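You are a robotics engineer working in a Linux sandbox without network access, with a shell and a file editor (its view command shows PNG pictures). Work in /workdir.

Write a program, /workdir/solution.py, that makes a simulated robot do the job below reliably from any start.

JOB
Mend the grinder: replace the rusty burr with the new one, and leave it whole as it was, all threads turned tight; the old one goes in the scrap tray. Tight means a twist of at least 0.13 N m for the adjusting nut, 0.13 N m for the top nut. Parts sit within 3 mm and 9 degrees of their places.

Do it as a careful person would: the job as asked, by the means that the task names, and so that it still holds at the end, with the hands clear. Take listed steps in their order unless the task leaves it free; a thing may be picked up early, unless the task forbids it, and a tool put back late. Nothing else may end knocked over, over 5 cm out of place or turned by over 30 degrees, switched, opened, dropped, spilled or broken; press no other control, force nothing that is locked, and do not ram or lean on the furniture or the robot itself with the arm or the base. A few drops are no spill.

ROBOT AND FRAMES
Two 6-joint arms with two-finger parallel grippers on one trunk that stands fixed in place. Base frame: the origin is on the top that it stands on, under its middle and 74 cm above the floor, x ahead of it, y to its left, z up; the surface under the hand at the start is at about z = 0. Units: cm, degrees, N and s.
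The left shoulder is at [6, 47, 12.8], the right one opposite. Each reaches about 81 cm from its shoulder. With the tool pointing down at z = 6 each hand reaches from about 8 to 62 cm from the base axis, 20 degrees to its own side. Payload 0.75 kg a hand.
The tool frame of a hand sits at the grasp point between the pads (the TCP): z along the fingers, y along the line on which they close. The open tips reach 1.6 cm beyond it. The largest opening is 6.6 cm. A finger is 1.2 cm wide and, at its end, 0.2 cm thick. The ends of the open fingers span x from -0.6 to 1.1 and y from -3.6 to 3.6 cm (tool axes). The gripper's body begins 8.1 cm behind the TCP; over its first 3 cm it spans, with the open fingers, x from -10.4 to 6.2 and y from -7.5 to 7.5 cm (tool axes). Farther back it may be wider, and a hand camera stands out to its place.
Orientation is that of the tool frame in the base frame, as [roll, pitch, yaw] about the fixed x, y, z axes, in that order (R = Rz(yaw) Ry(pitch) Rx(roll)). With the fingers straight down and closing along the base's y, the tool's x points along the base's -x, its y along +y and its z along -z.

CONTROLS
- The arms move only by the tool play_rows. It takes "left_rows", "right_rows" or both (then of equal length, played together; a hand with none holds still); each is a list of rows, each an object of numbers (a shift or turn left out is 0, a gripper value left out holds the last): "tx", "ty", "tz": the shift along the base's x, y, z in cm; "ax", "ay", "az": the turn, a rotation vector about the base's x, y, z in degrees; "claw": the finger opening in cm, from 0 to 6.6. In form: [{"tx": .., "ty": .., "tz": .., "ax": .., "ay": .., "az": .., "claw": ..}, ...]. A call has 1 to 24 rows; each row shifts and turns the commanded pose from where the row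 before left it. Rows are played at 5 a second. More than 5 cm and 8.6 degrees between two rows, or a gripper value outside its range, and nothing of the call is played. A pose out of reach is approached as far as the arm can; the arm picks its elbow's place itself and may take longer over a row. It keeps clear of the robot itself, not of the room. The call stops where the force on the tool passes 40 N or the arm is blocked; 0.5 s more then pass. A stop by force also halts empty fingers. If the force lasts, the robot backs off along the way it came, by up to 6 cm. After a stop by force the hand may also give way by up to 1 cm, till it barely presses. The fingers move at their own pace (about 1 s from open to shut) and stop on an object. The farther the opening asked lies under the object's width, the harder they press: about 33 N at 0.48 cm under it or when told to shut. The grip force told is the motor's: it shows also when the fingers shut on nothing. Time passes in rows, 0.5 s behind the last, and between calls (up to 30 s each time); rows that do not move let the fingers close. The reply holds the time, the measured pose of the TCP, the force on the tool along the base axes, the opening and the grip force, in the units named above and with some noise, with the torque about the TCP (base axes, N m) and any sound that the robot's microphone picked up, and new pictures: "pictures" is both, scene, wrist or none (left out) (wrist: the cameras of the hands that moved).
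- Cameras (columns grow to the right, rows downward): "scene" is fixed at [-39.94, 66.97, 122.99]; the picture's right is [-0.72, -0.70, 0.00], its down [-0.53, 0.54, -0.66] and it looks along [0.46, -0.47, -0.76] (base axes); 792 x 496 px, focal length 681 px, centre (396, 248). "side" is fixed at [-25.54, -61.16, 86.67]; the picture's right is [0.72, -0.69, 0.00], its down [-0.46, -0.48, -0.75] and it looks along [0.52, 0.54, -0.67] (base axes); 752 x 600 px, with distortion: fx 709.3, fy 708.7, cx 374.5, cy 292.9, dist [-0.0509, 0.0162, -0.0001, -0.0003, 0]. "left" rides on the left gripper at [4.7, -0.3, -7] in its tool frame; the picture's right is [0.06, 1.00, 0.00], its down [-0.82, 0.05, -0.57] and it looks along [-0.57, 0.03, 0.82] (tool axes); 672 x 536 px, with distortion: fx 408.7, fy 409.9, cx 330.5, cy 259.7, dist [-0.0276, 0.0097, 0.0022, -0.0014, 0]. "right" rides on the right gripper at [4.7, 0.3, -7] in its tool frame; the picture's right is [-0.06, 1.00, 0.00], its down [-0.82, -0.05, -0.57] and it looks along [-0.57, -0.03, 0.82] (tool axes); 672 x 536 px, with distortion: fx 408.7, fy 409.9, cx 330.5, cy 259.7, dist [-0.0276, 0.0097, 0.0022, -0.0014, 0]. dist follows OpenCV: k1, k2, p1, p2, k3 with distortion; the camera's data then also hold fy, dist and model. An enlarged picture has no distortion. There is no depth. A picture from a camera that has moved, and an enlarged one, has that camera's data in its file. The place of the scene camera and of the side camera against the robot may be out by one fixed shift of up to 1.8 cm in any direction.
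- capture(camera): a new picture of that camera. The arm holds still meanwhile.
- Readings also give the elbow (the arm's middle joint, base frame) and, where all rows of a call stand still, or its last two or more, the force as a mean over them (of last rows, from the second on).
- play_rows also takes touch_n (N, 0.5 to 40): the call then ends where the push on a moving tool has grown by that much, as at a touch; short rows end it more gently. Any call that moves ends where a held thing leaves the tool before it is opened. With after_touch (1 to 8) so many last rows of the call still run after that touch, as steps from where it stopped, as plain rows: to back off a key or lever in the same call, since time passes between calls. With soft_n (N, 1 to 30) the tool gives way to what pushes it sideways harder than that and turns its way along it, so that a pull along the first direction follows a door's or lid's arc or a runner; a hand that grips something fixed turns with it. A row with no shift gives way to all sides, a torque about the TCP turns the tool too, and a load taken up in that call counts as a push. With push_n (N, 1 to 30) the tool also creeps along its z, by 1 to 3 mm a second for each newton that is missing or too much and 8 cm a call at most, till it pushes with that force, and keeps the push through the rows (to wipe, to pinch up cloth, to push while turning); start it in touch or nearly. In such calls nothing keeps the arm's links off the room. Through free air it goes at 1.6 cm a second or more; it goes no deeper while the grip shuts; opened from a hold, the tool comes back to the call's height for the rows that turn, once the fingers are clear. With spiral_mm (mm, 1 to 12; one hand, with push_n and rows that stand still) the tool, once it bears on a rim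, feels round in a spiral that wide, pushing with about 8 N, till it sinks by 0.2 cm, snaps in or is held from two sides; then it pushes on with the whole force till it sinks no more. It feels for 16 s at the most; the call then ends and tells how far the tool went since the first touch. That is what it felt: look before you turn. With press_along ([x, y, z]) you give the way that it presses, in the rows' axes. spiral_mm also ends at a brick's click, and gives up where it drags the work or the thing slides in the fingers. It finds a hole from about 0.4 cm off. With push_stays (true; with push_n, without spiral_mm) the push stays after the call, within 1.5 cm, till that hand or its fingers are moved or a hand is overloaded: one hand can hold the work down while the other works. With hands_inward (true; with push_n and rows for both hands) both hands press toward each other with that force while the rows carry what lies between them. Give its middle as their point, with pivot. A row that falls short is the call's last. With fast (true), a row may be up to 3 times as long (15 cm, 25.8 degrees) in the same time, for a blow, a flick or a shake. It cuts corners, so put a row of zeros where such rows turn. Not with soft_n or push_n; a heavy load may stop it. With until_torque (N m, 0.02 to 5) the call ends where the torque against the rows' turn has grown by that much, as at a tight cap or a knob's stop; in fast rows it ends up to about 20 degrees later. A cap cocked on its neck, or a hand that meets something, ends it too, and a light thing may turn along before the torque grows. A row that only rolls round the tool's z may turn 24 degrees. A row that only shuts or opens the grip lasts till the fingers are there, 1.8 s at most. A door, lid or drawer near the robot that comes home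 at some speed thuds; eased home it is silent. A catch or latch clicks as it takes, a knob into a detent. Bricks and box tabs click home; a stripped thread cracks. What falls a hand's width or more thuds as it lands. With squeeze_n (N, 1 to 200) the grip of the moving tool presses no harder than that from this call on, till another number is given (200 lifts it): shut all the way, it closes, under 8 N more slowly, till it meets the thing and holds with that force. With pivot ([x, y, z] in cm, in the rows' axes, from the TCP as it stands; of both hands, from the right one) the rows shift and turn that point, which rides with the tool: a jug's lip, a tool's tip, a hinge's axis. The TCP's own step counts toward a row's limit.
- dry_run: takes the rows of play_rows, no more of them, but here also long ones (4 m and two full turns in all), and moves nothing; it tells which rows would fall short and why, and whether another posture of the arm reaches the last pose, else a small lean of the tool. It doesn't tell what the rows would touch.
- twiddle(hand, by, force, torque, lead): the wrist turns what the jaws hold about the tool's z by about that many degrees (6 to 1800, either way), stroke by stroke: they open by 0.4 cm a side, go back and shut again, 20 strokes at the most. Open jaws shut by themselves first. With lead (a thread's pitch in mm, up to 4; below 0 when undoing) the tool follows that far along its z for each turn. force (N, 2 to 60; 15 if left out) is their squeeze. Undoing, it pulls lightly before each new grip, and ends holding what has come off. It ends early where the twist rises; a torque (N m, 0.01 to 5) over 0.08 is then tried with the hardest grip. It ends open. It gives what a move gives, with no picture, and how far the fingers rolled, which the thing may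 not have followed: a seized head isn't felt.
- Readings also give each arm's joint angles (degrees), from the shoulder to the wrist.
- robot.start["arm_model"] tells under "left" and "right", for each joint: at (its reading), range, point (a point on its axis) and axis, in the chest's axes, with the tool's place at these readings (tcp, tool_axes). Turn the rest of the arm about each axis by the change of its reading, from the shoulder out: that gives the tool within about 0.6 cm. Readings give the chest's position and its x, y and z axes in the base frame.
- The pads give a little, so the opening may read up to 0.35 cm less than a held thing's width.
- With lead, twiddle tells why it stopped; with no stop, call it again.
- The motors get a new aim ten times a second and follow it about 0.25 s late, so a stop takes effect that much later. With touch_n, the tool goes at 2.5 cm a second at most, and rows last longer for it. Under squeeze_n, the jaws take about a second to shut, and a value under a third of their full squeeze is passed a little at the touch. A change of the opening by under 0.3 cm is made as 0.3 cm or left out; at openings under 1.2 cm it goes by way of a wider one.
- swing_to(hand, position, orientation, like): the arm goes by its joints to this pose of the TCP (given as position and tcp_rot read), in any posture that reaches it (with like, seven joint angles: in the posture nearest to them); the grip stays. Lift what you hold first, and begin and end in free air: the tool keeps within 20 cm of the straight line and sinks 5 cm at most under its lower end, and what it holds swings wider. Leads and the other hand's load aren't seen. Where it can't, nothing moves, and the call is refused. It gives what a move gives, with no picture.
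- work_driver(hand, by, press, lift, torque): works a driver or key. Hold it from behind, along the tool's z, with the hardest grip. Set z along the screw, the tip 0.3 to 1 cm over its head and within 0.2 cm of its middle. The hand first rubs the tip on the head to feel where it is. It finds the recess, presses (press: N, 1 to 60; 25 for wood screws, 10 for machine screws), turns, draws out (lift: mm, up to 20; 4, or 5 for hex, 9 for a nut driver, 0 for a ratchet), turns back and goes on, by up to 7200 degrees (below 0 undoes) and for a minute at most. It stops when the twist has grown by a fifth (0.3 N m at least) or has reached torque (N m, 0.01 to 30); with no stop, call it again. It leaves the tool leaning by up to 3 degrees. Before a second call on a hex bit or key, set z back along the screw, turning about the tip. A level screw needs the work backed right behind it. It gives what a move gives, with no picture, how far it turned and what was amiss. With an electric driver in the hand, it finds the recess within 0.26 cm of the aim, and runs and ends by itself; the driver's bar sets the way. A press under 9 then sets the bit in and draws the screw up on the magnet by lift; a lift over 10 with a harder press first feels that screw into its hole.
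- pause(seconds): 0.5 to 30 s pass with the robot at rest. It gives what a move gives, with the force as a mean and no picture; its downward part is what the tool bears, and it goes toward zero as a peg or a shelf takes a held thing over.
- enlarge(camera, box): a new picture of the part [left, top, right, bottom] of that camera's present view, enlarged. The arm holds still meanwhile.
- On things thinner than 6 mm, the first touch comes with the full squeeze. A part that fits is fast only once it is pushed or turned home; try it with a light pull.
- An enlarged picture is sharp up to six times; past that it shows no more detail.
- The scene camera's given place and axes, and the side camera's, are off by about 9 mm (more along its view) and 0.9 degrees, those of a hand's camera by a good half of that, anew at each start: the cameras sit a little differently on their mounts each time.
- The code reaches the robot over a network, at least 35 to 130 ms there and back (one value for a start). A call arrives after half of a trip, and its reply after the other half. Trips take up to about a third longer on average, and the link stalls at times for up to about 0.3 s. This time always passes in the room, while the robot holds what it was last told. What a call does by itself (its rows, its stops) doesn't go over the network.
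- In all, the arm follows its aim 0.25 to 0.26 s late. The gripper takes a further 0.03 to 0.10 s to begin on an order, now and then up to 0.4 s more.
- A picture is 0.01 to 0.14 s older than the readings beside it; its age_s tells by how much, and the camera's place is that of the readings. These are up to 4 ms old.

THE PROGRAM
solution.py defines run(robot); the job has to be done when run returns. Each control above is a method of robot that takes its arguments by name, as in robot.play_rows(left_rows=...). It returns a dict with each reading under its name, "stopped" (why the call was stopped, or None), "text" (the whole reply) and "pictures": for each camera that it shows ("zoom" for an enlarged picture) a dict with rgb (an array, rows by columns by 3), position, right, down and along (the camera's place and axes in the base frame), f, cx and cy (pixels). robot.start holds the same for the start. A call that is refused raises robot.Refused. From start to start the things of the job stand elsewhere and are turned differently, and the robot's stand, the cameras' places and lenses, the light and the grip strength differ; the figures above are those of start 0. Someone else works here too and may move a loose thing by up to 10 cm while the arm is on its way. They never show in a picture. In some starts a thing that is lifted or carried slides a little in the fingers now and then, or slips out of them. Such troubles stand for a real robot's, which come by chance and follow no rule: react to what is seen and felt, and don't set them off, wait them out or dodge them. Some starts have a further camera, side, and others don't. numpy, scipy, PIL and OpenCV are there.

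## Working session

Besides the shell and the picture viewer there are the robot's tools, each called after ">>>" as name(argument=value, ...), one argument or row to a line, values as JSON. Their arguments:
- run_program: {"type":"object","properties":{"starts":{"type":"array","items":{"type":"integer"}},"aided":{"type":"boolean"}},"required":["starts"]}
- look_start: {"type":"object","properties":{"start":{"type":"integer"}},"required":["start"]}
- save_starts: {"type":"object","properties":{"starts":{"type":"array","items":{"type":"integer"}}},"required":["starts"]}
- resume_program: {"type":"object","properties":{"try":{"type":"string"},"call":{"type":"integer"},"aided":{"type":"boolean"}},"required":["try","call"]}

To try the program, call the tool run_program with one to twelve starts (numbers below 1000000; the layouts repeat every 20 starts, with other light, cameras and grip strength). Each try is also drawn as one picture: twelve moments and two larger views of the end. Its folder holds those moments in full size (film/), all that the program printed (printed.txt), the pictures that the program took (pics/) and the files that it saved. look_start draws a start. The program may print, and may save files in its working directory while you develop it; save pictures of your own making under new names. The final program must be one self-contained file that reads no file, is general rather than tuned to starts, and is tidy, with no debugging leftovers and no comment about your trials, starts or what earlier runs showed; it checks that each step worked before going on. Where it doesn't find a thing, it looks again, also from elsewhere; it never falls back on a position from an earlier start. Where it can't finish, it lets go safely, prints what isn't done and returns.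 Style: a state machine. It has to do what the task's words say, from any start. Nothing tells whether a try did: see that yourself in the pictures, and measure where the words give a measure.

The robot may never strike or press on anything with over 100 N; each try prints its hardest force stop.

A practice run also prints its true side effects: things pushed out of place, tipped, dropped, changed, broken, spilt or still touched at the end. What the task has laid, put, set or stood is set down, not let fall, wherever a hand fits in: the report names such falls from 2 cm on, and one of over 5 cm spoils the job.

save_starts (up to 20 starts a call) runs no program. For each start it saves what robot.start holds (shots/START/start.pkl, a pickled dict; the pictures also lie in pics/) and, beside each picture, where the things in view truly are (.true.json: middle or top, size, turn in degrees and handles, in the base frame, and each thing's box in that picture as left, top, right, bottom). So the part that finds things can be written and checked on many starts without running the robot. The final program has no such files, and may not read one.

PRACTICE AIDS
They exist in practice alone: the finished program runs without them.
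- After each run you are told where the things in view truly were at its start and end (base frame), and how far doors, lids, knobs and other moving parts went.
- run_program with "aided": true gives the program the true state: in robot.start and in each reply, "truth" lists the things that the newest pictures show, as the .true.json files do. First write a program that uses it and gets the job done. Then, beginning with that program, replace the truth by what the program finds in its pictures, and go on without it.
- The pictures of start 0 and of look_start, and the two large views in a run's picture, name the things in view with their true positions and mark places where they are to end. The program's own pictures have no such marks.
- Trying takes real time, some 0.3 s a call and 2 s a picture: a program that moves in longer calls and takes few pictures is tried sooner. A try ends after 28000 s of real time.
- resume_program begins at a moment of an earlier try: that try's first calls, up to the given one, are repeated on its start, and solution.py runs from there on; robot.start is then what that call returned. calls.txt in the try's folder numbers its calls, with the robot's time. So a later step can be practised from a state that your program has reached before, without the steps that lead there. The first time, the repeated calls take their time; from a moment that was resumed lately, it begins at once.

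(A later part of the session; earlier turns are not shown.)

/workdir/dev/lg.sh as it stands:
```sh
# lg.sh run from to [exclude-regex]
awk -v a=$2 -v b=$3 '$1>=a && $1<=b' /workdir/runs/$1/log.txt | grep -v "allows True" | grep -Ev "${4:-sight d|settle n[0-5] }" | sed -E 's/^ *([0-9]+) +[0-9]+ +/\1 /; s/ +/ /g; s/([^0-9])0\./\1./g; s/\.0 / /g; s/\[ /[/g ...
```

>>> run_program(
  starts=[300,301,303,304,305,307,308,309,310,313,314,318],
  aided=true,
)

```text
start 300: the program ran to its end; ended at 2029 s after 1588 calls; force stops 0; side effects: none; picture: runs/027_start300/film.png
truly, at the start (base frame, cm): grinder middle [15.9, 7.7, 9.3], turned -92.0 degrees; burr middle [11.8, -3.3, 1.8], turned 29.0 degrees; hopper cover middle [16.2, 7.6, 12.2], turned -92.0 degrees; locking collar middle [16.2, 7.6, 15.5], turned -92.0 degrees; grinder crank middle [16.0, 3.4, 17.9], turned -92.0 degrees; adjusting nut middle [16.2, 7.6, 14.6], turned -92.0 degrees; top nut middle [16.2, 7.6, 18.4], turned -92.0 degrees; boxmill scrap top [14.9, -13.3, 0.4], turned -94.0 degrees; leaflet middle [35.8, 32.9, 13.3], turned -87.0 degrees
truly, at the end (base frame, cm): grinder middle [16.6, 7.7, 9.3], turned -90.0 degrees; burr middle [16.9, 7.8, 10.0], turned 90.0 degrees; hopper cover middle [16.9, 7.8, 12.2], turned -90.0 degrees; locking collar middle [16.9, 7.8, 15.6], turned -88.0 degrees; grinder crank middle [-5.5, 33.2, 1.3], turned -48.0 degrees; adjusting nut middle [16.9, 7.7, 14.6], turned -154.0 degrees; top nut middle [1.3, 17.9, 1.0], turned -97.0 degrees; rusty burr middle [14.9, -13.0, 2.2], turned 31.0 degrees; boxmill scrap top [14.9, -13.3, 0.4], turned -94.0 degrees; leaflet middle [35.8, 32.9, 13.3], turned -87.0 degrees; scrap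 tray middle [14.9, -13.3, 1.1], turned -94.0 degrees
Trouble: the left arm did not get through (stopped in row 6 (left hand): the held thing left the tool; the commanded pose is now the measured one).
Trouble: the left arm did not get through (stopped in row 7 (left hand): the held thing left the tool; the commanded pose is now the measured one).
Trouble: the crank is nowhere to be seen.
Trouble: the crank is not where it was.
Not done: the crank is not on the grinder; the top nut is not on the grinder; the top nut is not tight.

start 301: the program ran to its end; ended at 1573 s after 1475 calls; force stops 0; side effects: none; picture: runs/027_start301/film.png
truly, at the start (base frame, cm): grinder middle [29.5, 10.5, 9.3], turned -43.0 degrees; burr middle [33.4, -6.4, 1.8], turned -171.0 degrees; hopper cover middle [29.7, 10.7, 12.2], turned -43.0 degrees; locking collar middle [29.7, 10.7, 15.5], turned -43.0 degrees; grinder crank middle [32.8, 7.8, 17.9], turned -43.0 degrees; adjusting nut middle [29.7, 10.7, 14.6], turned -43.0 degrees; top nut middle [29.7, 10.7, 18.4], turned -43.0 degrees; boxmill scrap top [35.0, -20.0, 0.4], turned -90.0 degrees; scrap tray middle [35.0, -20.0, 1.1], turned -90.0 degrees; leaflet middle [55.3, 27.4, 13.3], turned -100.0 degrees
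truly, at the end (base frame, cm): grinder middle [29.5, 10.5, 9.3], turned -43.0 degrees; burr middle [29.8, 10.8, 10.0], turned -133.0 degrees; hopper cover middle [29.7, 10.8, 12.2], turned -46.0 degrees; locking collar middle [29.7, 10.7, 15.5], turned -44.0 degrees; grinder crank middle [32.6, 7.6, 17.9], turned -48.0 degrees; adjusting nut middle [29.7, 10.7, 14.6], turned -159.0 degrees; top nut middle [29.7, 10.7, 18.4], turned -37.0 degrees; rusty burr middle [35.2, -20.0, 2.2], turned -89.0 degrees; boxmill scrap top [35.0, -20.0, 0.4], turned -90.0 degrees; scrap tray middle [35.0, -20.0, 1.1], turned -90.0 degrees; leaflet middle [55.3, 27.4, 13.3], turned -100.0 degrees
Trouble: the left arm did not get through (stopped in row 12 (left hand): the torque grew by the amount asked; the commanded pose is now the measured one).
The grinder is whole with its new burr, both nuts are tight, and the rusty burr is in the tray.

start 303: the program ran to its end; ended at 1522 s after 1484 calls; force stops 0; side effects: none; picture: runs/027_start303/film.png
truly, at the start (base frame, cm): grinder middle [27.2, 11.2, 9.3], turned -105.0 degrees; burr middle [12.9, -10.0, 1.8], turned -121.0 degrees; hopper cover middle [27.5, 11.1, 12.2], turned -105.0 degrees; locking collar middle [27.5, 11.1, 15.5], turned -105.0 degrees; grinder crank middle [26.4, 7.0, 17.9], turned -105.0 degrees; adjusting nut middle [27.5, 11.1, 14.6], turned -105.0 degrees; top nut middle [27.5, 11.1, 18.4], turned -105.0 degrees; boxmill scrap top [30.6, -9.0, 0.4], turned -120.0 degrees; leaflet middle [53.7, 23.5, 13.3], turned -108.0 degrees; scrap tray middle [30.6, -9.0, 1.1], turned -120.0 degrees
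truly, at the end (base frame, cm): grinder middle [27.4, 11.3, 9.3], turned -105.0 degrees; burr middle [27.6, 11.3, 10.0], turned -104.0 degrees; hopper cover middle [27.7, 11.3, 12.2], turned -103.0 degrees; locking collar middle [27.6, 11.3, 15.5], turned -107.0 degrees; grinder crank middle [26.2, 7.2, 17.9], turned -110.0 degrees; adjusting nut middle [27.6, 11.2, 14.6], turned -149.0 degrees; top nut middle [27.6, 11.2, 18.4], turned -104.0 degrees; rusty burr middle [30.7, -9.1, 2.2], turned -152.0 degrees; boxmill scrap top [30.6, -9.0, 0.4], turned -120.0 degrees; leaflet middle [53.7, 23.5, 13.3], turned -108.0 degrees
The grinder is whole with its new burr, both nuts are tight, and the rusty burr is in the tray.

start 304: the program ran to its end; ended at 1437 s after 1454 calls; force stops 0; side effects: none; picture: runs/027_start304/film.png
truly, at the start (base frame, cm): grinder middle [21.2, 11.1, 9.3], turned -152.0 degrees; burr middle [9.1, -4.2, 1.8], turned -40.0 degrees; hopper cover middle [21.3, 10.9, 12.2], turned -152.0 degrees; locking collar middle [21.3, 10.9, 15.5], turned -152.0 degrees; grinder crank middle [17.5, 8.9, 17.9], turned -152.0 degrees; adjusting nut middle [21.3, 10.9, 14.6], turned -152.0 degrees; top nut middle [21.3, 10.9, 18.4], turned -152.0 degrees; boxmill scrap top [16.9, -16.1, 0.4], turned -171.0 degrees; leaflet middle [47.9, 35.2, 13.3], turned -97.0 degrees
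truly, at the end (base frame, cm): grinder middle [21.2, 11.2, 9.3], turned -152.0 degrees; burr middle [21.3, 11.0, 10.0], turned -62.0 degrees; hopper cover middle [21.4, 11.0, 12.2], turned -152.0 degrees; locking collar middle [21.4, 10.9, 15.5], turned -150.0 degrees; grinder crank middle [17.5, 9.0, 17.9], turned -154.0 degrees; adjusting nut middle [21.3, 10.9, 14.6], turned -156.0 degrees; top nut middle [21.3, 10.9, 18.4], turned -172.0 degrees; rusty burr middle [16.9, -15.3, 2.2], turned 120.0 degrees; boxmill scrap top [16.9, -16.1, 0.4], turned -171.0 degrees; leaflet middle [47.9, 35.2, 13.3], turned -97.0 degrees; scrap tray middle [16.9, -16.1, 1.1], turned -171.0 degrees
The grinder is whole with its new burr, both nuts are tight, and the rusty burr is in the tray.

start 305: the program ran to its end; ended at 1508 s after 1511 calls; force stops 0; side effects: none; picture: runs/027_start305/film.png
truly, at the start (base frame, cm): grinder middle [21.6, 11.5, 9.3], turned -104.0 degrees; burr middle [17.2, -12.3, 1.8], turned 40.0 degrees; hopper cover middle [21.9, 11.5, 12.2], turned -104.0 degrees; locking collar middle [21.9, 11.5, 15.5], turned -104.0 degrees; grinder crank middle [20.9, 7.4, 17.9], turned -104.0 degrees; adjusting nut middle [21.9, 11.5, 14.6], turned -104.0 degrees; top nut middle [21.9, 11.5, 18.4], turned -104.0 degrees; boxmill scrap top [27.9, -11.3, 0.4], turned -88.0 degrees; leaflet middle [52.0, 25.3, 13.3], turned -98.0 degrees
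truly, at the end (base frame, cm): grinder middle [21.5, 11.2, 9.3], turned -102.0 degrees; burr middle [21.7, 11.2, 10.0], turned 78.0 degrees; hopper cover middle [21.8, 11.1, 12.2], turned -101.0 degrees; locking collar middle [21.7, 11.2, 15.5], turned -104.0 degrees; grinder crank middle [20.5, 7.1, 17.9], turned -108.0 degrees; adjusting nut middle [21.7, 11.2, 14.6], turned -80.0 degrees; top nut middle [21.7, 11.2, 18.4], turned -116.0 degrees; rusty burr middle [27.9, -11.3, 2.2], turned -180.0 degrees; boxmill scrap top [27.9, -11.3, 0.4], turned -88.0 degrees; leaflet middle [52.0, 25.3, 13.3], turned -98.0 degrees; scrap tray middle [27.9, -11.3, 1.1], turned -88.0 degrees
Trouble: the left arm did not get through (stopped in row 5 (left hand): the torque grew by the amount asked; the commanded pose is now the measured one).
The grinder is whole with its new burr, both nuts are tight, and the rusty burr is in the tray.

start 307: the program ran to its end; ended at 1597 s after 1621 calls; force stops 0; side effects: none; picture: runs/027_start307/film.png
truly, at the start (base frame, cm): grinder middle [16.4, 1.1, 9.3], turned -131.0 degrees; burr middle [17.0, -19.6, 1.8], turned 140.0 degrees; hopper cover middle [16.7, 0.9, 12.2], turned -131.0 degrees; locking collar middle [16.7, 0.9, 15.5], turned -131.0 degrees; grinder crank middle [13.9, -2.3, 17.9], turned -131.0 degrees; adjusting nut middle [16.7, 0.9, 14.6], turned -131.0 degrees; top nut middle [16.7, 0.9, 18.4], turned -131.0 degrees; boxmill scrap top [30.0, -20.0, 0.4], turned -90.0 degrees; scrap tray middle [30.0, -20.0, 1.1], turned -90.0 degrees; leaflet middle [47.4, 27.9, 13.3], turned -97.0 degrees
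truly, at the end (base frame, cm): grinder middle [16.4, 1.0, 9.3], turned -132.0 degrees; burr middle [16.5, 0.8, 10.0], turned 138.0 degrees; hopper cover middle [16.5, 0.9, 12.2], turned -131.0 degrees; locking collar middle [16.6, 0.9, 15.5], turned -135.0 degrees; grinder crank middle [13.4, -1.9, 17.9], turned -140.0 degrees; adjusting nut middle [16.6, 0.9, 14.6], turned -161.0 degrees; top nut middle [16.6, 0.9, 18.4], turned 172.0 degrees; rusty burr middle [30.4, -19.8, 2.2], turned -90.0 degrees; boxmill scrap top [30.0, -20.0, 0.4], turned -90.0 degrees; leaflet middle [47.4, 27.9, 13.3], turned -97.0 degrees; scrap tray middle [30.0, -20.0, 1.1], turned -90.0 degrees
Trouble: the left arm did not get through (stopped in row 4 (left hand): the torque grew by the amount asked; the commanded pose is now the measured one).
The grinder is whole with its new burr, both nuts are tight, and the rusty burr is in the tray.

start 308: the program ran to its end; ended at 407 s after 353 calls; force stops 0; side effects: none; picture: runs/027_start308/film.png
truly, at the start (base frame, cm): grinder middle [34.2, -3.6, 9.3], turned -94.0 degrees; burr middle [24.2, -15.9, 1.8], turned 143.0 degrees; hopper cover middle [34.5, -3.6, 12.2], turned -94.0 degrees; locking collar middle [34.5, -3.6, 15.5], turned -94.0 degrees; grinder crank middle [34.2, -7.8, 17.9], turned -94.0 degrees; adjusting nut middle [34.5, -3.6, 14.6], turned -94.0 degrees; top nut middle [34.5, -3.6, 18.4], turned -94.0 degrees; boxmill scrap top [35.0, -20.0, 0.4], turned -90.0 degrees; scrap tray middle [35.0, -20.0, 1.1], turned -90.0 degrees
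truly, at the end (base frame, cm): grinder middle [34.2, -3.6, 9.3], turned -94.0 degrees; burr middle [24.2, -15.9, 1.8], turned 143.0 degrees; hopper cover middle [34.5, -3.6, 12.2], turned -94.0 degrees; locking collar middle [34.5, -3.6, 15.6], turned -94.0 degrees; grinder crank middle [34.1, -7.9, 17.7], turned -94.0 degrees; adjusting nut middle [34.5, -3.6, 14.6], turned -94.0 degrees; top nut middle [13.3, -13.9, 1.0], turned -96.0 degrees; boxmill scrap top [35.0, -20.0, 0.4], turned -90.0 degrees; leaflet middle [56.6, 40.6, 13.3], turned -81.0 degrees; scrap tray middle [35.0, -20.0, 1.1], turned -90.0 degrees
Trouble: the crank is out of reach.
Trouble: the crank is out of reach.
Trouble: the crank is out of reach.
Trouble: the crank is out of reach.
Trouble: the crank is out of reach.
Trouble: the crank is out of reach.
Trouble: the crank is out of reach.
Trouble: the crank is out of reach.
Trouble: the crank is out of reach.
Trouble: the crank is out of reach.
Trouble: the crank is out of reach.
Trouble: the crank is out of reach.
Trouble: the crank is out of reach.
Trouble: the crank is out of reach.
Trouble: the crank is out of reach.
Trouble: the crank is out of reach.
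Trouble: the crank is out of reach.
Trouble: the crank is out of reach.
Trouble: the crank is out of reach.
Trouble: the crank is out of reach.
Trouble: the crank is out of reach.
Not done: the burr is not on the grinder; the top nut is not on the grinder; the top nut is not tight; the rusty burr is not seen in the tray.

start 309: the program ran to its end; ended at 1456 s after 1497 calls; force stops 0; side effects: none; picture: runs/027_start309/film.png
truly, at the start (base frame, cm): grinder middle [18.9, 16.6, 9.3], turned -135.0 degrees; burr middle [30.0, -8.0, 1.8], turned 172.0 degrees; hopper cover middle [19.1, 16.4, 12.2], turned -135.0 degrees; locking collar middle [19.1, 16.4, 15.5], turned -135.0 degrees; grinder crank middle [16.1, 13.3, 17.9], turned -135.0 degrees; adjusting nut middle [19.1, 16.4, 14.6], turned -135.0 degrees; top nut middle [19.1, 16.4, 18.4], turned -135.0 degrees; boxmill scrap top [25.0, -20.0, 0.4], turned -90.0 degrees; leaflet middle [46.0, 25.9, 13.3], turned -97.0 degrees; scrap tray middle [25.0, -20.0, 1.1], turned -90.0 degrees
truly, at the end (base frame, cm): grinder middle [18.9, 16.5, 9.3], turned -134.0 degrees; burr middle [19.1, 16.4, 10.0], turned 135.0 degrees; hopper cover middle [19.1, 16.4, 12.2], turned -132.0 degrees; locking collar middle [19.1, 16.3, 15.5], turned -137.0 degrees; grinder crank middle [15.8, 13.6, 17.9], turned -140.0 degrees; adjusting nut middle [19.1, 16.3, 14.6], turned -155.0 degrees; top nut middle [19.1, 16.3, 18.4], turned -163.0 degrees; rusty burr middle [24.6, -19.9, 2.2], turned -149.0 degrees; boxmill scrap top [25.0, -20.0, 0.4], turned -90.0 degrees; leaflet middle [46.0, 25.9, 13.3], turned -97.0 degrees; scrap tray middle [25.0, -20.0, 1.1], turned -90.0 degrees
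Trouble: the left arm did not get through (stopped in row 4 (left hand): the torque grew by the amount asked; the commanded pose is now the measured one).
The grinder is whole with its new burr, both nuts are tight, and the rusty burr is in the tray.

start 310: the program ran to its end; ended at 1785 s after 1704 calls; force stops 0; side effects: none; picture: runs/027_start310/film.png
truly, at the start (base frame, cm): grinder middle [30.7, 4.9, 9.3], turned -107.0 degrees; burr middle [21.2, -11.2, 1.8], turned 105.0 degrees; hopper cover middle [31.0, 4.9, 12.2], turned -107.0 degrees; locking collar middle [31.0, 4.9, 15.5], turned -107.0 degrees; grinder crank middle [29.8, 0.8, 17.9], turned -107.0 degrees; adjusting nut middle [31.0, 4.9, 14.6], turned -107.0 degrees; top nut middle [31.0, 4.9, 18.4], turned -107.0 degrees; boxmill scrap top [22.3, -23.0, 0.4], turned 65.0 degrees; scrap tray middle [22.3, -23.0, 1.1], turned 65.0 degrees; leaflet middle [56.5, 29.7, 13.3], turned -85.0 degrees
truly, at the end (base frame, cm): grinder middle [30.6, 4.9, 9.3], turned -107.0 degrees; burr middle [30.9, 4.9, 10.0], turned 162.0 degrees; hopper cover middle [30.9, 4.9, 12.2], turned -108.0 degrees; locking collar middle [30.9, 4.9, 15.5], turned -110.0 degrees; grinder crank middle [29.2, 1.0, 17.9], turned -113.0 degrees; adjusting nut middle [30.9, 4.9, 14.6], turned -135.0 degrees; top nut middle [30.9, 4.9, 18.4], turned -170.0 degrees; rusty burr middle [22.1, -23.0, 2.2], turned -150.0 degrees; boxmill scrap top [22.3, -23.0, 0.4], turned 65.0 degrees; scrap tray middle [22.3, -23.0, 1.1], turned 65.0 degrees; leaflet middle [56.5, 29.7, 13.3], turned -85.0 degrees
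Trouble: the left arm did not get through (stopped in row 5 (left hand): the torque grew by the amount asked; the commanded pose is now the measured one).
Trouble: the crank is not where it was.
The grinder is whole with its new burr, both nuts are tight, and the rusty burr is in the tray.

start 313: the program ran to its end; ended at 1477 s after 1535 calls; force stops 0; side effects: none; picture: runs/027_start313/film.png
truly, at the start (base frame, cm): grinder middle [13.7, -11.7, 9.3], turned -82.0 degrees; burr middle [39.1, -13.9, 1.8], turned 168.0 degrees; hopper cover middle [14.0, -11.7, 12.2], turned -82.0 degrees; locking collar middle [14.0, -11.7, 15.5], turned -82.0 degrees; grinder crank middle [14.6, -15.9, 17.9], turned -82.0 degrees; adjusting nut middle [14.0, -11.7, 14.6], turned -82.0 degrees; top nut middle [14.0, -11.7, 18.4], turned -82.0 degrees; boxmill scrap top [29.1, -27.0, 0.4], turned -88.0 degrees; scrap tray middle [29.1, -27.0, 1.1], turned -88.0 degrees; leaflet middle [51.7, 21.3, 13.3], turned -78.0 degrees
truly, at the end (base frame, cm): grinder middle [13.8, -11.7, 9.3], turned -82.0 degrees; burr middle [14.1, -11.6, 10.0], turned -172.0 degrees; hopper cover middle [14.1, -11.7, 12.2], turned -84.0 degrees; locking collar middle [14.1, -11.6, 15.5], turned -81.0 degrees; grinder crank middle [14.5, -15.9, 17.9], turned -85.0 degrees; adjusting nut middle [14.1, -11.6, 14.6], turned -99.0 degrees; top nut middle [14.1, -11.6, 18.4], turned -93.0 degrees; rusty burr middle [29.2, -27.0, 2.2], turned -120.0 degrees; boxmill scrap top [29.1, -27.0, 0.4], turned -88.0 degrees; scrap tray middle [29.1, -27.0, 1.1], turned -88.0 degrees; leaflet middle [51.7, 21.3, 13.3], turned -78.0 degrees
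Trouble: the right arm did not get through (stopped in row 5 (right hand): the torque grew by the amount asked; the commanded pose is now the measured one).
Trouble: the fingers do not get round the collar.
The grinder is whole with its new burr, both nuts are tight, and the rusty burr is in the tray.

start 314: the program ran to its end; ended at 1406 s after 1468 calls; force stops 0; side effects: none; picture: runs/027_start314/film.png
truly, at the start (base frame, cm): grinder middle [21.7, 15.0, 9.3], turned -53.0 degrees; burr middle [8.3, -1.8, 1.8], turned 14.0 degrees; hopper cover middle [21.9, 15.2, 12.2], turned -53.0 degrees; locking collar middle [21.9, 15.2, 15.5], turned -53.0 degrees; grinder crank middle [24.5, 11.8, 17.9], turned -53.0 degrees; adjusting nut middle [21.9, 15.2, 14.6], turned -53.0 degrees; top nut middle [21.9, 15.2, 18.4], turned -53.0 degrees; boxmill scrap top [22.4, -4.9, 0.4], turned 117.0 degrees; leaflet middle [52.2, 25.6, 13.3], turned -100.0 degrees
truly, at the end (base frame, cm): grinder middle [23.2, 14.7, 9.3], turned -64.0 degrees; burr middle [23.5, 14.9, 10.0], turned -63.0 degrees; hopper cover middle [23.5, 14.8, 12.2], turned -64.0 degrees; locking collar middle [23.4, 14.9, 15.5], turned -64.0 degrees; grinder crank middle [25.0, 10.9, 17.9], turned -68.0 degrees; adjusting nut middle [23.4, 14.9, 14.6], turned -66.0 degrees; top nut middle [23.4, 14.9, 18.4], turned -132.0 degrees; rusty burr middle [22.7, -4.9, 2.2], turned -59.0 degrees; boxmill scrap top [22.4, -4.9, 0.4], turned 117.0 degrees; leaflet middle [52.2, 25.6, 13.3], turned -100.0 degrees
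The grinder is whole with its new burr, both nuts are tight, and the rusty burr is in the tray.

start 318: the program ran to its end; ended at 1510 s after 1563 calls; force stops 0; side effects: none; picture: runs/027_start318/film.png
truly, at the start (base frame, cm): grinder middle [30.6, 5.4, 9.3], turned -104.0 degrees; burr middle [9.9, -9.3, 1.8], turned 111.0 degrees; hopper cover middle [30.8, 5.3, 12.2], turned -104.0 degrees; locking collar middle [30.8, 5.3, 15.5], turned -104.0 degrees; grinder crank middle [29.8, 1.2, 17.9], turned -104.0 degrees; adjusting nut middle [30.8, 5.3, 14.6], turned -104.0 degrees; top nut middle [30.8, 5.3, 18.4], turned -104.0 degrees; boxmill scrap top [23.6, -13.8, 0.4], turned -1.0 degrees; scrap tray middle [23.6, -13.8, 1.1], turned -1.0 degrees
truly, at the end (base frame, cm): grinder middle [30.4, 5.4, 9.3], turned -105.0 degrees; burr middle [30.7, 5.3, 10.0], turned 165.0 degrees; hopper cover middle [30.7, 5.3, 12.2], turned -107.0 degrees; locking collar middle [30.7, 5.3, 15.5], turned -105.0 degrees; grinder crank middle [29.2, 1.4, 17.9], turned -111.0 degrees; adjusting nut middle [30.7, 5.3, 14.6], turned -125.0 degrees; top nut middle [30.7, 5.3, 18.4], turned -166.0 degrees; rusty burr middle [23.9, -14.2, 2.2], turned -151.0 degrees; boxmill scrap top [23.6, -13.8, 0.4], turned -1.0 degrees; leaflet middle [54.9, 37.3, 13.3], turned -93.0 degrees; scrap tray middle [23.6, -13.8, 1.1], turned -1.0 degrees
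The grinder is whole with its new burr, both nuts are tight, and the rusty burr is in the tray.
```

```bash
cd /workdir; for r in 303 307 304; do n=$(grep -m1 "== straighten" runs/027_start$r/log.txt | awk '{print $1}'); echo "#### $r"; W=210 bash dev/lg.sh 027_start$r $((n-5)) 3000 "sight d|settle|gauge|==|spot|-- " ; done
```

```text
#### 303
1290 tighten idle -.01 Mz .03 .01 .06 .07 .00 .02 .05 .04 .04 .03 .03 .05 .02 .01 .02 .05 .03 .07 .02 .05 .03 .00 .02 .00 .03 .01 .04 .05 -.01 .02 .03 .11 .11 .08 .07 .14 .18 .06 .08 .15 .14 .09 .10 .14 .09 .10
1299 crank_turn -6.1 T[[26.1, 7.3] z16 y-111 t0] nut T[[27.6, 11.2] z17.4 y-104 t0] grinder T[[27.4, 11.3] z y-105 t0] .76/140
1304 creep to 19.28 [.11 .28 .47] Fz 2 2 2 Fxy [2.6 -5.3] 
1322 creep to 18.31 [.09 .19 .29] Fz 3 1 1 2 Fxy [1.3 -.9] 
1336 close w2.40 g33 F[-.4 .3 .6] roll 160 
1351 tighten idle .01 Mz -.02 .01 .12 .19 .17 .11 .12 .25 .22 .15 .12 .27 .22 .20 .15 
1356 allows False [25.72 2.97 19.8] 
1362 crank_turn -4.7 T[[26.2, 7.2] z16 y-109 t0] nut T[[27.6, 11.2] z17.4 y-103 t0] grinder T[[27.4, 11.3] z y-105 t0] .67/112
1367 creep to 18.92 [.06 .08 .35] Fz 3 3 2 Fxy [2.8 -6.8] 
1384 creep to 18.47 [.03 .05 .6] Fz 3 2 2 1 Fxy [3.1 -5.] 
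1395 close w2.38 g33 F[1.9 -3.9 .2] roll 160 
1409 tighten idle -.01 Mz -.08 -.05 .17 .15 .15 .16 .18 .17 .13 .11 .25 .22 .15 .14 
1414 allows False [25.69 2.96 19.8] 
1420 crank_turn -3.3 T[[26.3, 7.2] z16 y-108 t0] nut T[[27.6, 11.2] z17.4 y-102 t0] grinder T[[27.4, 11.3] z y-105 t0] .66/109
1424 creep to 18.98 [.05 .02 .57] Fz 2 0 1 Fxy [2.5 -4.9] 
1440 creep to 18.36 [.01 .06 .34] Fz 1 2 2 2 Fxy [-.7 -1.4] 
1454 close w2.38 g33 F[1.2 -2.1 -.3] roll 160 
1472 tighten idle .00 Mz -.05 .07 .14 .14 .08 .10 .22 .17 .14 .13 .21 .19 .17 .20 .25 .19 .19 .17 
#### 307
1389 tighten idle .00 Mz .02 .04 .01 .05 .04 .01 .04 .04 .03 .01 .03 .03 .02 .02 .04 .02 .05 .04 .05 .03 .05 .03 .07 .04 -.01 .00 .04 .03 -.02 .06 .02 .06 .04 .15 .10 .07 .02 .20 .09 .09 .16 .19 .19 .12 .10 .24
1399 crank_turn -7 T[[13.4, -2.0] z16 y-138 t0] nut T[[16.6, .9] z17.4 y176 t0] grinder T[[16.4, 1.0] z y-132 t0] .77/103
1403 creep to 19.01 [.04 .01 .45] Fz -3 2 -3 Fxy [-.8 9.1] 
1422 creep to 18.52 [.04 .04 .29] Fz 2 2 2 0 Fxy [-.6 -.3] 
1435 close w2.40 g33 F[-1.5 3.9 -.9] roll 160 
1456 tighten idle .00 Mz -.01 .21 .12 .15 .11 .22 .15 .15 .07 .24 .15 .14 .14 .26 .18 .20 .17 .31 .27 .23 .18 
1465 crank_turn -7.3 T[[13.4, -1.9] z16 y-139 t0] nut T[[16.6, .9] z17.4 y174 t0] grinder T[[16.4, 1.0] z y-132 t0] .76/109
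1471 creep to 19.23 [.04 .23 .36] Fz -4 2 1 -0 Fxy [.3 4.3] 
1495 creep to 18.65 [.1 .24 .4] Fz 2 1 2 2 Fxy [2.5 -7.7] 
1513 close w2.40 g33 F[-.6 -1.1 .] roll 160 
1538 tighten idle .01 Mz .00 .16 .10 .14 .12 .19 .17 .14 .13 .13 .16 .12 .07 .18 .22 .08 .02 .26 .24 .18 .12 .36 .27 .26 .23 
1547 crank_turn -7.7 T[[13.4, -1.9] z16 y-139 t0] nut T[[16.6, .9] z17.4 y172 t0] grinder T[[16.4, 1.0] z y-132 t0] .77/105
1551 creep to 18.87 [.01 .13 .14] Fz 3 1 2 Fxy [1.3 -8.6] 
1572 creep to 18.31 [.08 .08 .26] Fz 2 2 1 0 Fxy [.1 -3.1] 
1593 close w2.40 g33 F[-.7 5.3 -.6] roll 160 
1609 tighten idle .04 Mz -.01 .17 .13 .10 .08 .14 .09 .16 .27 .17 .16 .15 .35 .24 .27 .20 
#### 304
1310 tighten idle .00 Mz .04 .05 .04 .01 .00 .02 .04 .05 .06 .03 .04 .04 .03 .06 .07 .04 .03 .04 .04 .05 -.01 .02 .05 .02 .04 .03 .03 .04 .05 .05 .07 .04 .10 .12 .16 .13 .12 .11 .19 .15 .13 .13 .25 .21 .20 .15 
1319 crank_turn -5.1 T[[17.4, 9.2] z16 y-157 t0] nut T[[21.3, 10.9] z17.4 y-173 t0] grinder T[[21.2, 11.2] z y-152 t0] .66/151
1324 creep to 19.08 [.03 .08 .32] Fz 2 2 2 Fxy [1.1 -1.2] 
1340 creep to 18.68 [.07 .16 .29] Fz 2 2 1 1 Fxy [.2 .9] 
1360 close w2.34 g33 F[2.6 -4.3 .9] roll 159 
1373 tighten idle .02 Mz .04 .22 .16 .15 .15 .25 .19 .16 .10 .31 .27 .26 .21 
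1383 crank_turn -4.3 T[[17.5, 9.2] z16 y-156 t0] nut T[[21.3, 10.9] z17.4 y-174 t0] grinder T[[21.2, 11.2] z y-152 t0] .71/150
1388 creep to 18.93 [.05 .07 .28] Fz 2 3 2 Fxy [. -.3] 
1403 creep to 18.49 [.07 .05 .29] Fz 1 0 2 2 Fxy [-.2 -.8] 
1425 close w2.34 g33 F[1. -.9 .] roll 159 
1434 tighten idle -.00 Mz -.04 .21 .14 .14 .12 .26 .21 .17 .15 
1444 crank_turn -2.2 T[[17.5, 9.0] z16 y-154 t0] nut T[[21.3, 10.9] z17.4 y-172 t0] grinder T[[21.2, 11.2] z y-152 t0] .75/148
```

```bash
cd /workdir && for r in 301 305 307 309 310 313; do n=$(grep -m1 "torque grew" runs/027_start$r/log.txt | awk '{print $1}'); echo "#### $r"; W=110 bash dev/lg.sh 027_start$r $((n-8)) $((n+17)) "sight d|settle|==|spot|creep|-- (rec|take)" ; done; for r in runs/027_start*; do echo -n "${r: -3}: "; awk '/== fit_on/{name=$5$6; n=0; on=1; s=""} on&&/creep False|creep True/{ if($0 ~ /creep False/){n++; s=s" "$6"/"substr($8,2)} } /-- fit_on/{printf "%s[%s] ", name, (n>6? n "x":s); on=0}' $r/log.txt; echo; done
```

```text
#### 301
831 gauge adj 14.48 T[[29.7, 10.8] z14.4 y6 t0] .73/171 .73/171
832 close w4.11 g33 F[-1.4 1.3 .] roll 160 
837 gauge adj 14.33 T[[29.7, 10.8] z14.3 y45 t0] .70/171 .70/171
838 close w4.11 g33 F[.2 .4 .1] roll 160 
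839 -- screw_on left Trouble('the left arm did not get through (stopped in row 12 (left hand): the torque grew
855 gauge adj 14.26 T[[29.7, 10.8] z14.2 y177 t0] .98/75 .98/75
#### 305
804 gauge adj 14.64 T[[21.9, 11.5] z14.6 y47 t0] .78/166 .78/166
810 close w4.03 g33 F[-1.2 1.8 1.9] roll 161 
811 -- screw_on left Trouble('the left arm did not get through (stopped in row 5 (left hand): the torque grew 
827 gauge adj 14.57 T[[21.9, 11.5] z14.6 y-14 t0] .84/74 .84/74
#### 307
889 gauge adj 14.47 T[[16.6, .9] z14.4 y18 t0] .75/176 .75/176
893 close w4.10 g33 F[-1. 6.1 .5] roll 159 
894 -- screw_on left Trouble('the left arm did not get through (stopped in row 4 (left hand): the torque grew 
910 gauge adj 14.45 T[[16.6, .9] z14.4 y-33 t0] .84/79 .84/79
#### 309
834 gauge adj 14.74 T[[19.1, 16.4] z14.7 y-71 t0] .76/153 .76/153
838 close w4.03 g26 F[-2.2 2.4 .5] roll 160 
839 -- screw_on left Trouble('the left arm did not get through (stopped in row 4 (left hand): the torque grew 
855 gauge adj 14.81 T[[19.1, 16.4] z14.7 y-124 t0] .80/69 .80/69
#### 310
860 gauge adj 14.93 T[[31.0, 4.9] z14.9 y-80 t0] .78/160 .78/160
863 close w4.16 g32 F[-3.7 5.6 .6] roll 160 
864 -- screw_on left Trouble('the left arm did not get through (stopped in row 5 (left hand): the torque grew 
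880 gauge adj 14.94 T[[31.0, 4.9] z14.9 y-136 t0] .81/74 .81/74
#### 313
801 close w4.10 g33 F[1.6 1.7 -.1] roll 160 
806 gauge adj 14.45 T[[14.1, -11.7] z14.4 y62 t0] .73/167 .73/167
808 close w4.13 g33 F[-1.2 .4 5.8] roll 161 
809 -- screw_on right Trouble('the right arm did not get through (stopped in row 5 (right hand): the torque gr
825 gauge adj 14.39 T[[14.1, -11.7] z14.4 y t0] .95/74 .95/74
300: burr[ 8.21/0.08] cover[] adjustingnut[ 15.08/0.07] collar[ 15.14/0.08] crank[] 
301: burr[ 8.19/0.07] cover[ 10.34/0.04] adjustingnut[ 15.09/0.04] collar[ 15.14/0.05] crank[ 16.03/0.06] topnut[ 17.82/0.11] 
303: burr[ 8.21/0.08] cover[ 10.30/0.05] adjustingnut[ 15.23/0.1] collar[ 15.12/0.07] crank[ 16.04/0.03] topnut[ 17.86/0.07] 
304: burr[ 8.22/0.08] cover[ 10.32/0.07] adjustingnut[ 15.08/0.05] collar[ 15.10/0.02] crank[ 16.04/0.07] topnut[ 17.91/0.07] 
305: burr[ 8.24/0.06] cover[ 10.26/0.11] adjustingnut[ 15.15/0.05] collar[ 15.12/0.02] crank[ 16.04/0.04] topnut[ 17.92/0.07] 
307: burr[ 11.35/0.06] cover[ 10.29/0.03] adjustingnut[ 15.11/0.09] collar[ 15.14/0.03] crank[ 16.04/0.03] topnut[ 18.11/0.08] 
308: 
309: burr[ 8.26/0.06] cover[ 10.35/0.09] adjustingnut[ 15.07/0.01] collar[ 15.17/0.07] crank[ 16.03/0.09] topnut[] 
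310: burr[ 8.25/0.02] cover[ 10.35/0.12] adjustingnut[ 15.08/0.08] collar[ 15.13/0.05] crank[ 16.00/0.02] topnut[ 17.81/0.04] 
313: burr[ 8.23/0.08] cover[ 10.33/0.08] adjustingnut[ 15.11/0.04] collar[ 15.14/0.06] crank[ 16.03/0.05] topnut[ 17.88/0.03] 
314: burr[ 11.37/0.07 8.25/0.06] cover[ 10.30/0.07] adjustingnut[ 15.09/0.06] collar[ 15.09/0.05] crank[ 16.01/0.02] topnut[ 17.80/0.08] 
318: burr[ 8.22/0.12] cover[ 10.35/0.09] adjustingnut[ 15.18/0.09] collar[ 15.11/0.05] crank[ 16.02/0.04] topnut[ 17.94/0.] 
```

```bash
cd /workdir && grep -n "Trouble" runs/027_start300/log.txt | cut -c1-120; n=$(grep "left the tool" runs/027_start300/log.txt | tail -1 | awk '{print $1}');  W=190 bash dev/lg.sh 027_start300 $((n-12)) 3000 "sight d|settle|==|creep|-- (rec|take)" | awk 'NR<45'
```

```text
409:1066 1081 -- fit_on left Trouble('the left arm did not get through (stopped in row 6 (left hand): the held thing lef
595:1410 1535 -- park left Trouble('the left arm did not get through (stopped in row 7 (left hand): the held thing left 
652:1506 1805 -- search right Trouble('the crank is nowhere to be seen') grinder [ 17.51   7.7  270.17] T[[16.6, 7.7] z0
695:1567 2005 -- pick_up right Trouble('the crank is not where it was') grinder [ 17.55   7.63 270.26] T[[16.6, 7.7] z0.
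1400 spot crank r2 .7903225806451613 roll -86 [-4.53 26.87 -.15] y1 t d[-.03 .04 -.07 -.25] T[[-1.0, 28.2] z-.2 y1 t86] .79/124
1407 close w2.46 g32 F[.4 -1. .3] roll 6 
1408 hold d[. . . -. . -.] on [-18.67 -22.06 4.01] y90 t86 T[[-1.0, 28.3] z2.7 y1 t86] 
1408 -- pick_up left grinder [17.53 7.67 270.13] T[[16.6, 7.7] z y-90 t0] 
1410 -- park left Trouble('the left arm did not get through (stopped in row 7 (left hand): the held thing left the tool; the commanded pose is now the measured one)') grinder [17.53 7.67 270
1417 gauge collar 15.14 T[[16.9, 7.8] z15.1 y-88 t0] .98/36 .98/36
1422 spot crank r11 0 roll 0 [-4.65 26.44 .] y0 t d[. . . .] T[[-5.5, 33.2] z-.1 y-48 t88] .50/48
1423 spot crank r11 0 roll 0 [-4.65 26.44 .] y0 t d[. . . .] T[[-5.5, 33.2] z-.1 y-48 t88] .21/82
1428 spot crank r11 0 roll 0 [-4.65 26.44 .] y0 t d[. . . .] T[[-5.5, 33.2] z-.1 y-48 t88] .35/132
1432 spot crank r11 0 roll 0 [-4.65 26.44 .] y0 t d[. . . .] T[[-5.5, 33.2] z-.1 y-48 t88] .55/100
1433 spot crank r11 0 roll 0 [-4.65 26.44 .] y0 t d[. . . .] T[[-5.5, 33.2] z-.1 y-48 t88] -
1438 spot crank r11 0 roll 0 [-4.65 26.44 .] y0 t d[. . . .] T[[-5.5, 33.2] z-.1 y-48 t88] -
1439 spot crank r11 0 roll 0 [-4.65 26.44 .] y0 t d[. . . .] T[[-5.5, 33.2] z-.1 y-48 t88] .20/70
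1440 spot crank r11 0 roll 0 [-4.65 26.44 .] y0 t d[. . . .] T[[-5.5, 33.2] z-.1 y-48 t88] -
1445 spot crank r11 0 roll 0 [-4.65 26.44 .] y0 t d[. . . .] T[[-5.5, 33.2] z-.1 y-48 t88] .38/137
1446 spot crank r11 0 roll 0 [-4.65 26.44 .] y0 t d[. . . .] T[[-5.5, 33.2] z-.1 y-48 t88] .28/76
1447 spot crank r11 0 roll 0 [-4.65 26.44 .] y0 t d[. . . .] T[[-5.5, 33.2] z-.1 y-48 t88] .28/75
1448 spot crank r11 0 roll 0 [-4.65 26.44 .] y0 t d[. . . .] T[[-5.5, 33.2] z-.1 y-48 t88] .49/63
1449 spot crank r11 0 roll 0 [-4.65 26.44 .] y0 t d[. . . .] T[[-5.5, 33.2] z-.1 y-48 t88] .45/82
1453 spot crank r11 0 roll 0 [-4.65 26.44 .] y0 t d[. . . .] T[[-5.5, 33.2] z-.1 y-48 t88] .25/106
1454 spot crank r11 0 roll 0 [-4.65 26.44 .] y0 t d[. . . .] T[[-5.5, 33.2] z-.1 y-48 t88] .37/131
1459 spot crank r11 0 roll 0 [-4.65 26.44 .] y0 t d[. . . .] T[[-5.5, 33.2] z-.1 y-48 t88] .27/79
1460 spot crank r11 0 roll 0 [-4.65 26.44 .] y0 t d[. . . .] T[[-5.5, 33.2] z-.1 y-48 t88] .42/110
1465 spot crank r11 0 roll 0 [-4.65 26.44 .] y0 t d[. . . .] T[[-5.5, 33.2] z-.1 y-48 t88] .16/101
1466 spot crank r11 0 roll 0 [-4.65 26.44 .] y0 t d[. . . .] T[[-5.5, 33.2] z-.1 y-48 t88] -
1470 spot crank r11 0 roll 0 [-4.65 26.44 .] y0 t d[. . . .] T[[-5.5, 33.2] z-.1 y-48 t88] .22/109
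1477 spot crank r11 0 roll 0 [-4.65 26.44 .] y0 t d[. . . .] T[[-5.5, 33.2] z-.1 y-48 t88] .26/107
1478 spot crank r11 0 roll 0 [-4.65 26.44 .] y0 t d[. . . .] T[[-5.5, 33.2] z-.1 y-48 t88] -
1479 spot crank r11 0 roll 0 [-4.65 26.44 .] y0 t d[. . . .] T[[-5.5, 33.2] z-.1 y-48 t88] .15/103
1484 spot crank r11 0 roll 0 [-4.65 26.44 .] y0 t d[. . . .] T[[-5.5, 33.2] z-.1 y-48 t88] .48/69
1488 spot crank r11 0 roll 0 [-4.65 26.44 .] y0 t d[. . . .] T[[-5.5, 33.2] z-.1 y-48 t88] .34/98
1489 spot crank r11 0 roll 0 [-4.65 26.44 .] y0 t d[. . . .] T[[-5.5, 33.2] z-.1 y-48 t88] .15/87
1490 spot crank r11 0 roll 0 [-4.65 26.44 .] y0 t d[. . . .] T[[-5.5, 33.2] z-.1 y-48 t88] .39/96
1495 spot crank r11 0 roll 0 [-4.65 26.44 .] y0 t d[. . . .] T[[-5.5, 33.2] z-.1 y-48 t88] -
1496 spot crank r11 0 roll 0 [-4.65 26.44 .] y0 t d[. . . .] T[[-5.5, 33.2] z-.1 y-48 t88] .35/62
1497 spot crank r11 0 roll 0 [-4.65 26.44 .] y0 t d[. . . .] T[[-5.5, 33.2] z-.1 y-48 t88] .00/85
1502 spot crank r11 0 roll 0 [-4.65 26.44 .] y0 t d[. . . .] T[[-5.5, 33.2] z-.1 y-48 t88] .20/133
1506 spot crank r11 0 roll 0 [-4.65 26.44 .] y0 t d[. . . .] T[[-5.5, 33.2] z-.1 y-48 t88] .38/81
1506 -- search right Trouble('the crank is nowhere to be seen') grinder [17.51 7.7 270.17] T[[16.6, 7.7] z y-90 t0] 
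1515 gauge collar 15.15 T[[16.9, 7.8] z15.1 y-88 t0] .99/42 .99/42
1520 spot crank r11 0 roll 0 [-4.65 26.44 .] y0 t d[. . . .] T[[-5.5, 33.2] z-.1 y-48 t88] .49/98
1521 spot crank r11 0 roll 0 [-4.65 26.44 .] y0 t d[. . . .] T[[-5.5, 33.2] z-.1 y-48 t88] -
1522 spot crank r11 0 roll 0 [-4.65 26.44 .] y0 t d[. . . .] T[[-5.5, 33.2] z-.1 y-48 t88] -
1527 spot crank r11 0 roll 0 [-4.65 26.44 .] y0 t d[. . . .] T[[-5.5, 33.2] z-.1 y-48 t88] .48/50
```

```bash
cd /workdir && W=170 bash dev/lg.sh 027_start300 1050 1400 "sight d|settle|==|creep|-- (rec|take|sea|pick)|gauge|allows|hold" | sed -E 's/ d\[[^]]*\]//; s/(\.[0-9]{2})[0-9]+/\1/; s/grinder.*//' | awk 'NR<75'
```

```text
1057 spot crank r2 .89 roll None [9.99 23.69 .02] y-0 t T[[13.6, 23.9] z y1 t0] .90/208
1063 close w2.50 g32 F[.3 -1.5 1.2] roll 79 
1066 -- fit_on left Trouble('the left arm did not get through (stopped in row 6 (left hand): the held thing left the tool; the commanded pose is now the measured one)') g
1083 spot crank r11 .87 roll -86 [4.11 24.01 -.13] y-21 t T[[7.6, 23.7] z-.2 y-21 t86] .88/132
1089 spot crank r2 .71 roll -86 [3.8 24.1 -.16] y-21 t T[[7.6, 23.7] z-.2 y-21 t86] .71/175
1095 spot crank r2 .64 roll -86 [3.76 24.11 -.] y-22 t T[[7.6, 23.7] z-.2 y-21 t86] .65/219
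1096 close w2.46 g32 F[1.4 .6 5.8] roll 127 
1115 -- park left 
1120 spot crank r11 .86 roll -86 [21.04 30.49 -.15] y-92 t T[[21.3, 26.4] z-.2 y-92 t87] .87/143
1126 spot crank r2 .85 roll -86 [20.81 30.57 -.01] y-92 t T[[21.3, 26.4] z-.2 y-92 t87] .85/124
1132 spot crank r2 .80 roll -86 [20.72 30.54 -.12] y-92 t T[[21.3, 26.4] z-.2 y-92 t87] .81/125
1137 close w2.46 g32 F[-1.1 1. .5] roll -125 
1155 -- park left 
1160 spot crank r11 .8 roll -86 [-4.74 25.82 -.14] y-2 t T[[-1.2, 27.1] z-.2 y-2 t86] .80/135
1165 spot crank r2 .80 roll -86 [-4.76 26.05 -.06] y-2 t T[[-1.2, 27.1] z-.2 y-2 t86] .81/142
1171 spot crank r2 .82 roll -86 [-4.81 26.1 -.16] y-3 t T[[-1.2, 27.1] z-.2 y-2 t86] .82/124
1175 close w2.46 g32 F[-.4 2.2 1.3] roll 2 
1192 -- park left 
1197 spot crank r11 .68 roll -86 [-4.49 27.58 -.02] y-3 t T[[-1.1, 28.8] z-.2 y-2 t86] .68/123
1202 spot crank r2 .84 roll -86 [-4.67 27.73 -.06] y-3 t T[[-1.1, 28.8] z-.2 y-2 t86] .85/131
1213 spot crank r2 .84 roll -86 [-4.66 27.78 -.17] y-3 t T[[-1.1, 28.8] z-.2 y-2 t86] .85/123
1217 close w2.46 g32 F[1.4 -.5 2.] roll 4 
1238 -- park left 
1243 spot crank r11 0 roll 0 [-4.51 24.62 .] y-1 t T[[-1.0, 26.2] z-.2 y t86] .56/133
1244 spot crank r11 0 roll 0 [-4.51 24.62 .] y-1 t T[[-1.0, 26.2] z-.2 y t86] -
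1249 spot crank r11 .83 roll -86 [-4.37 24.6 -.11] y0 t T[[-1.0, 26.2] z-.2 y t86] .84/135
1254 spot crank r2 .82 roll -86 [-4.56 24.92 -.04] y0 t T[[-1.0, 26.2] z-.2 y t86] .82/159
1260 spot crank r2 .87 roll -86 [-4.56 24.97 -.16] y-0 t T[[-1.0, 26.2] z-.2 y t86] .87/124
1267 close w2.46 g32 F[-.9 -1.2 -1.1] roll 5 
1287 -- park left 
1292 spot crank r11 .82 roll -86 [-4.36 24.51 -.1] y1 t T[[-.9, 26.2] z-.2 y1 t86] .82/135
1297 spot crank r2 .79 roll -86 [-4.5 24.87 -.04] y1 t T[[-.9, 26.2] z-.2 y1 t86] .80/152
1303 spot crank r2 .82 roll -86 [-4.53 24.91 -.16] y0 t T[[-.9, 26.2] z-.2 y1 t86] .82/125
1305 close w2.46 g32 F[.8 .4 5.2] roll 5 
1326 -- park left 
1331 spot crank r11 0 roll 0 [-4.41 26.44 .] y0 t T[[-1.2, 28.2] z-.2 y t86] .60/118
1332 spot crank r11 0 roll 0 [-4.41 26.44 .] y0 t T[[-1.2, 28.2] z-.2 y t86] .13/68
1336 spot crank r11 0 roll 0 [-4.41 26.44 .] y0 t T[[-1.2, 28.2] z-.2 y t86] .56/131
1337 spot crank r11 0 roll 0 [-4.41 26.44 .] y0 t T[[-1.2, 28.2] z-.2 y t86] -
1342 spot crank r11 .85 roll -86 [-4.65 26.52 -.09] y0 t T[[-1.2, 28.2] z-.2 y t86] .85/135
1347 spot crank r2 .79 roll -86 [-4.78 26.88 -.05] y0 t T[[-1.2, 28.2] z-.2 y t86] .80/176
1353 spot crank r2 .79 roll -86 [-4.8 26.94 -.12] y-0 t T[[-1.2, 28.2] z-.2 y t86] .80/127
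1357 close w2.46 g31 F[. 2.5 .4] roll 6 
1377 -- park left 
1382 spot crank r11 0 roll 0 [-4.51 26.48 .] y0 t T[[-1.0, 28.2] z-.2 y1 t86] .56/132
1383 spot crank r11 0 roll 0 [-4.51 26.48 .] y0 t T[[-1.0, 28.2] z-.2 y1 t86] -
1384 spot crank r11 0 roll 0 [-4.51 26.48 .] y0 t T[[-1.0, 28.2] z-.2 y1 t86] -
1389 spot crank r11 .81 roll -86 [-4.39 26.52 -.11] y1 t T[[-1.0, 28.2] z-.2 y1 t86] .81/135
1394 spot crank r2 .80 roll -86 [-4.5 26.83 -.07] y1 t T[[-1.0, 28.2] z-.2 y1 t86] .80/164
1400 spot crank r2 .79 roll -86 [-4.53 26.87 -.15] y1 t T[[-1.0, 28.2] z-.2 y1 t86] .79/124
```

```bash
cd /workdir && cat dev/pv.py; python dev/pv.py 4 400 027_start300:1400 027_start300:1421 027_start300:1422 027_start300:1423 027_start300:1427 027_start300:1428 027_start300:1431 027_start300:1432
```

```text
# python dev/pv.py cols w run:n ...
import sys; sys.path.insert(0,'/workdir/dev')
from gm import *
ims=[];C={}
for a in sys.argv[3:]:
    run,n=a.split(':'); L=C.setdefault(run,None) or load('/workdir/runs/'+run); C[run]=L
    p=list(L[int(n)][3]['pictures'].values())[0]; ims.append(draw(View(pic(p)),None))
sheet(ims,int(sys.argv[1]),int(sys.argv[2]))
```

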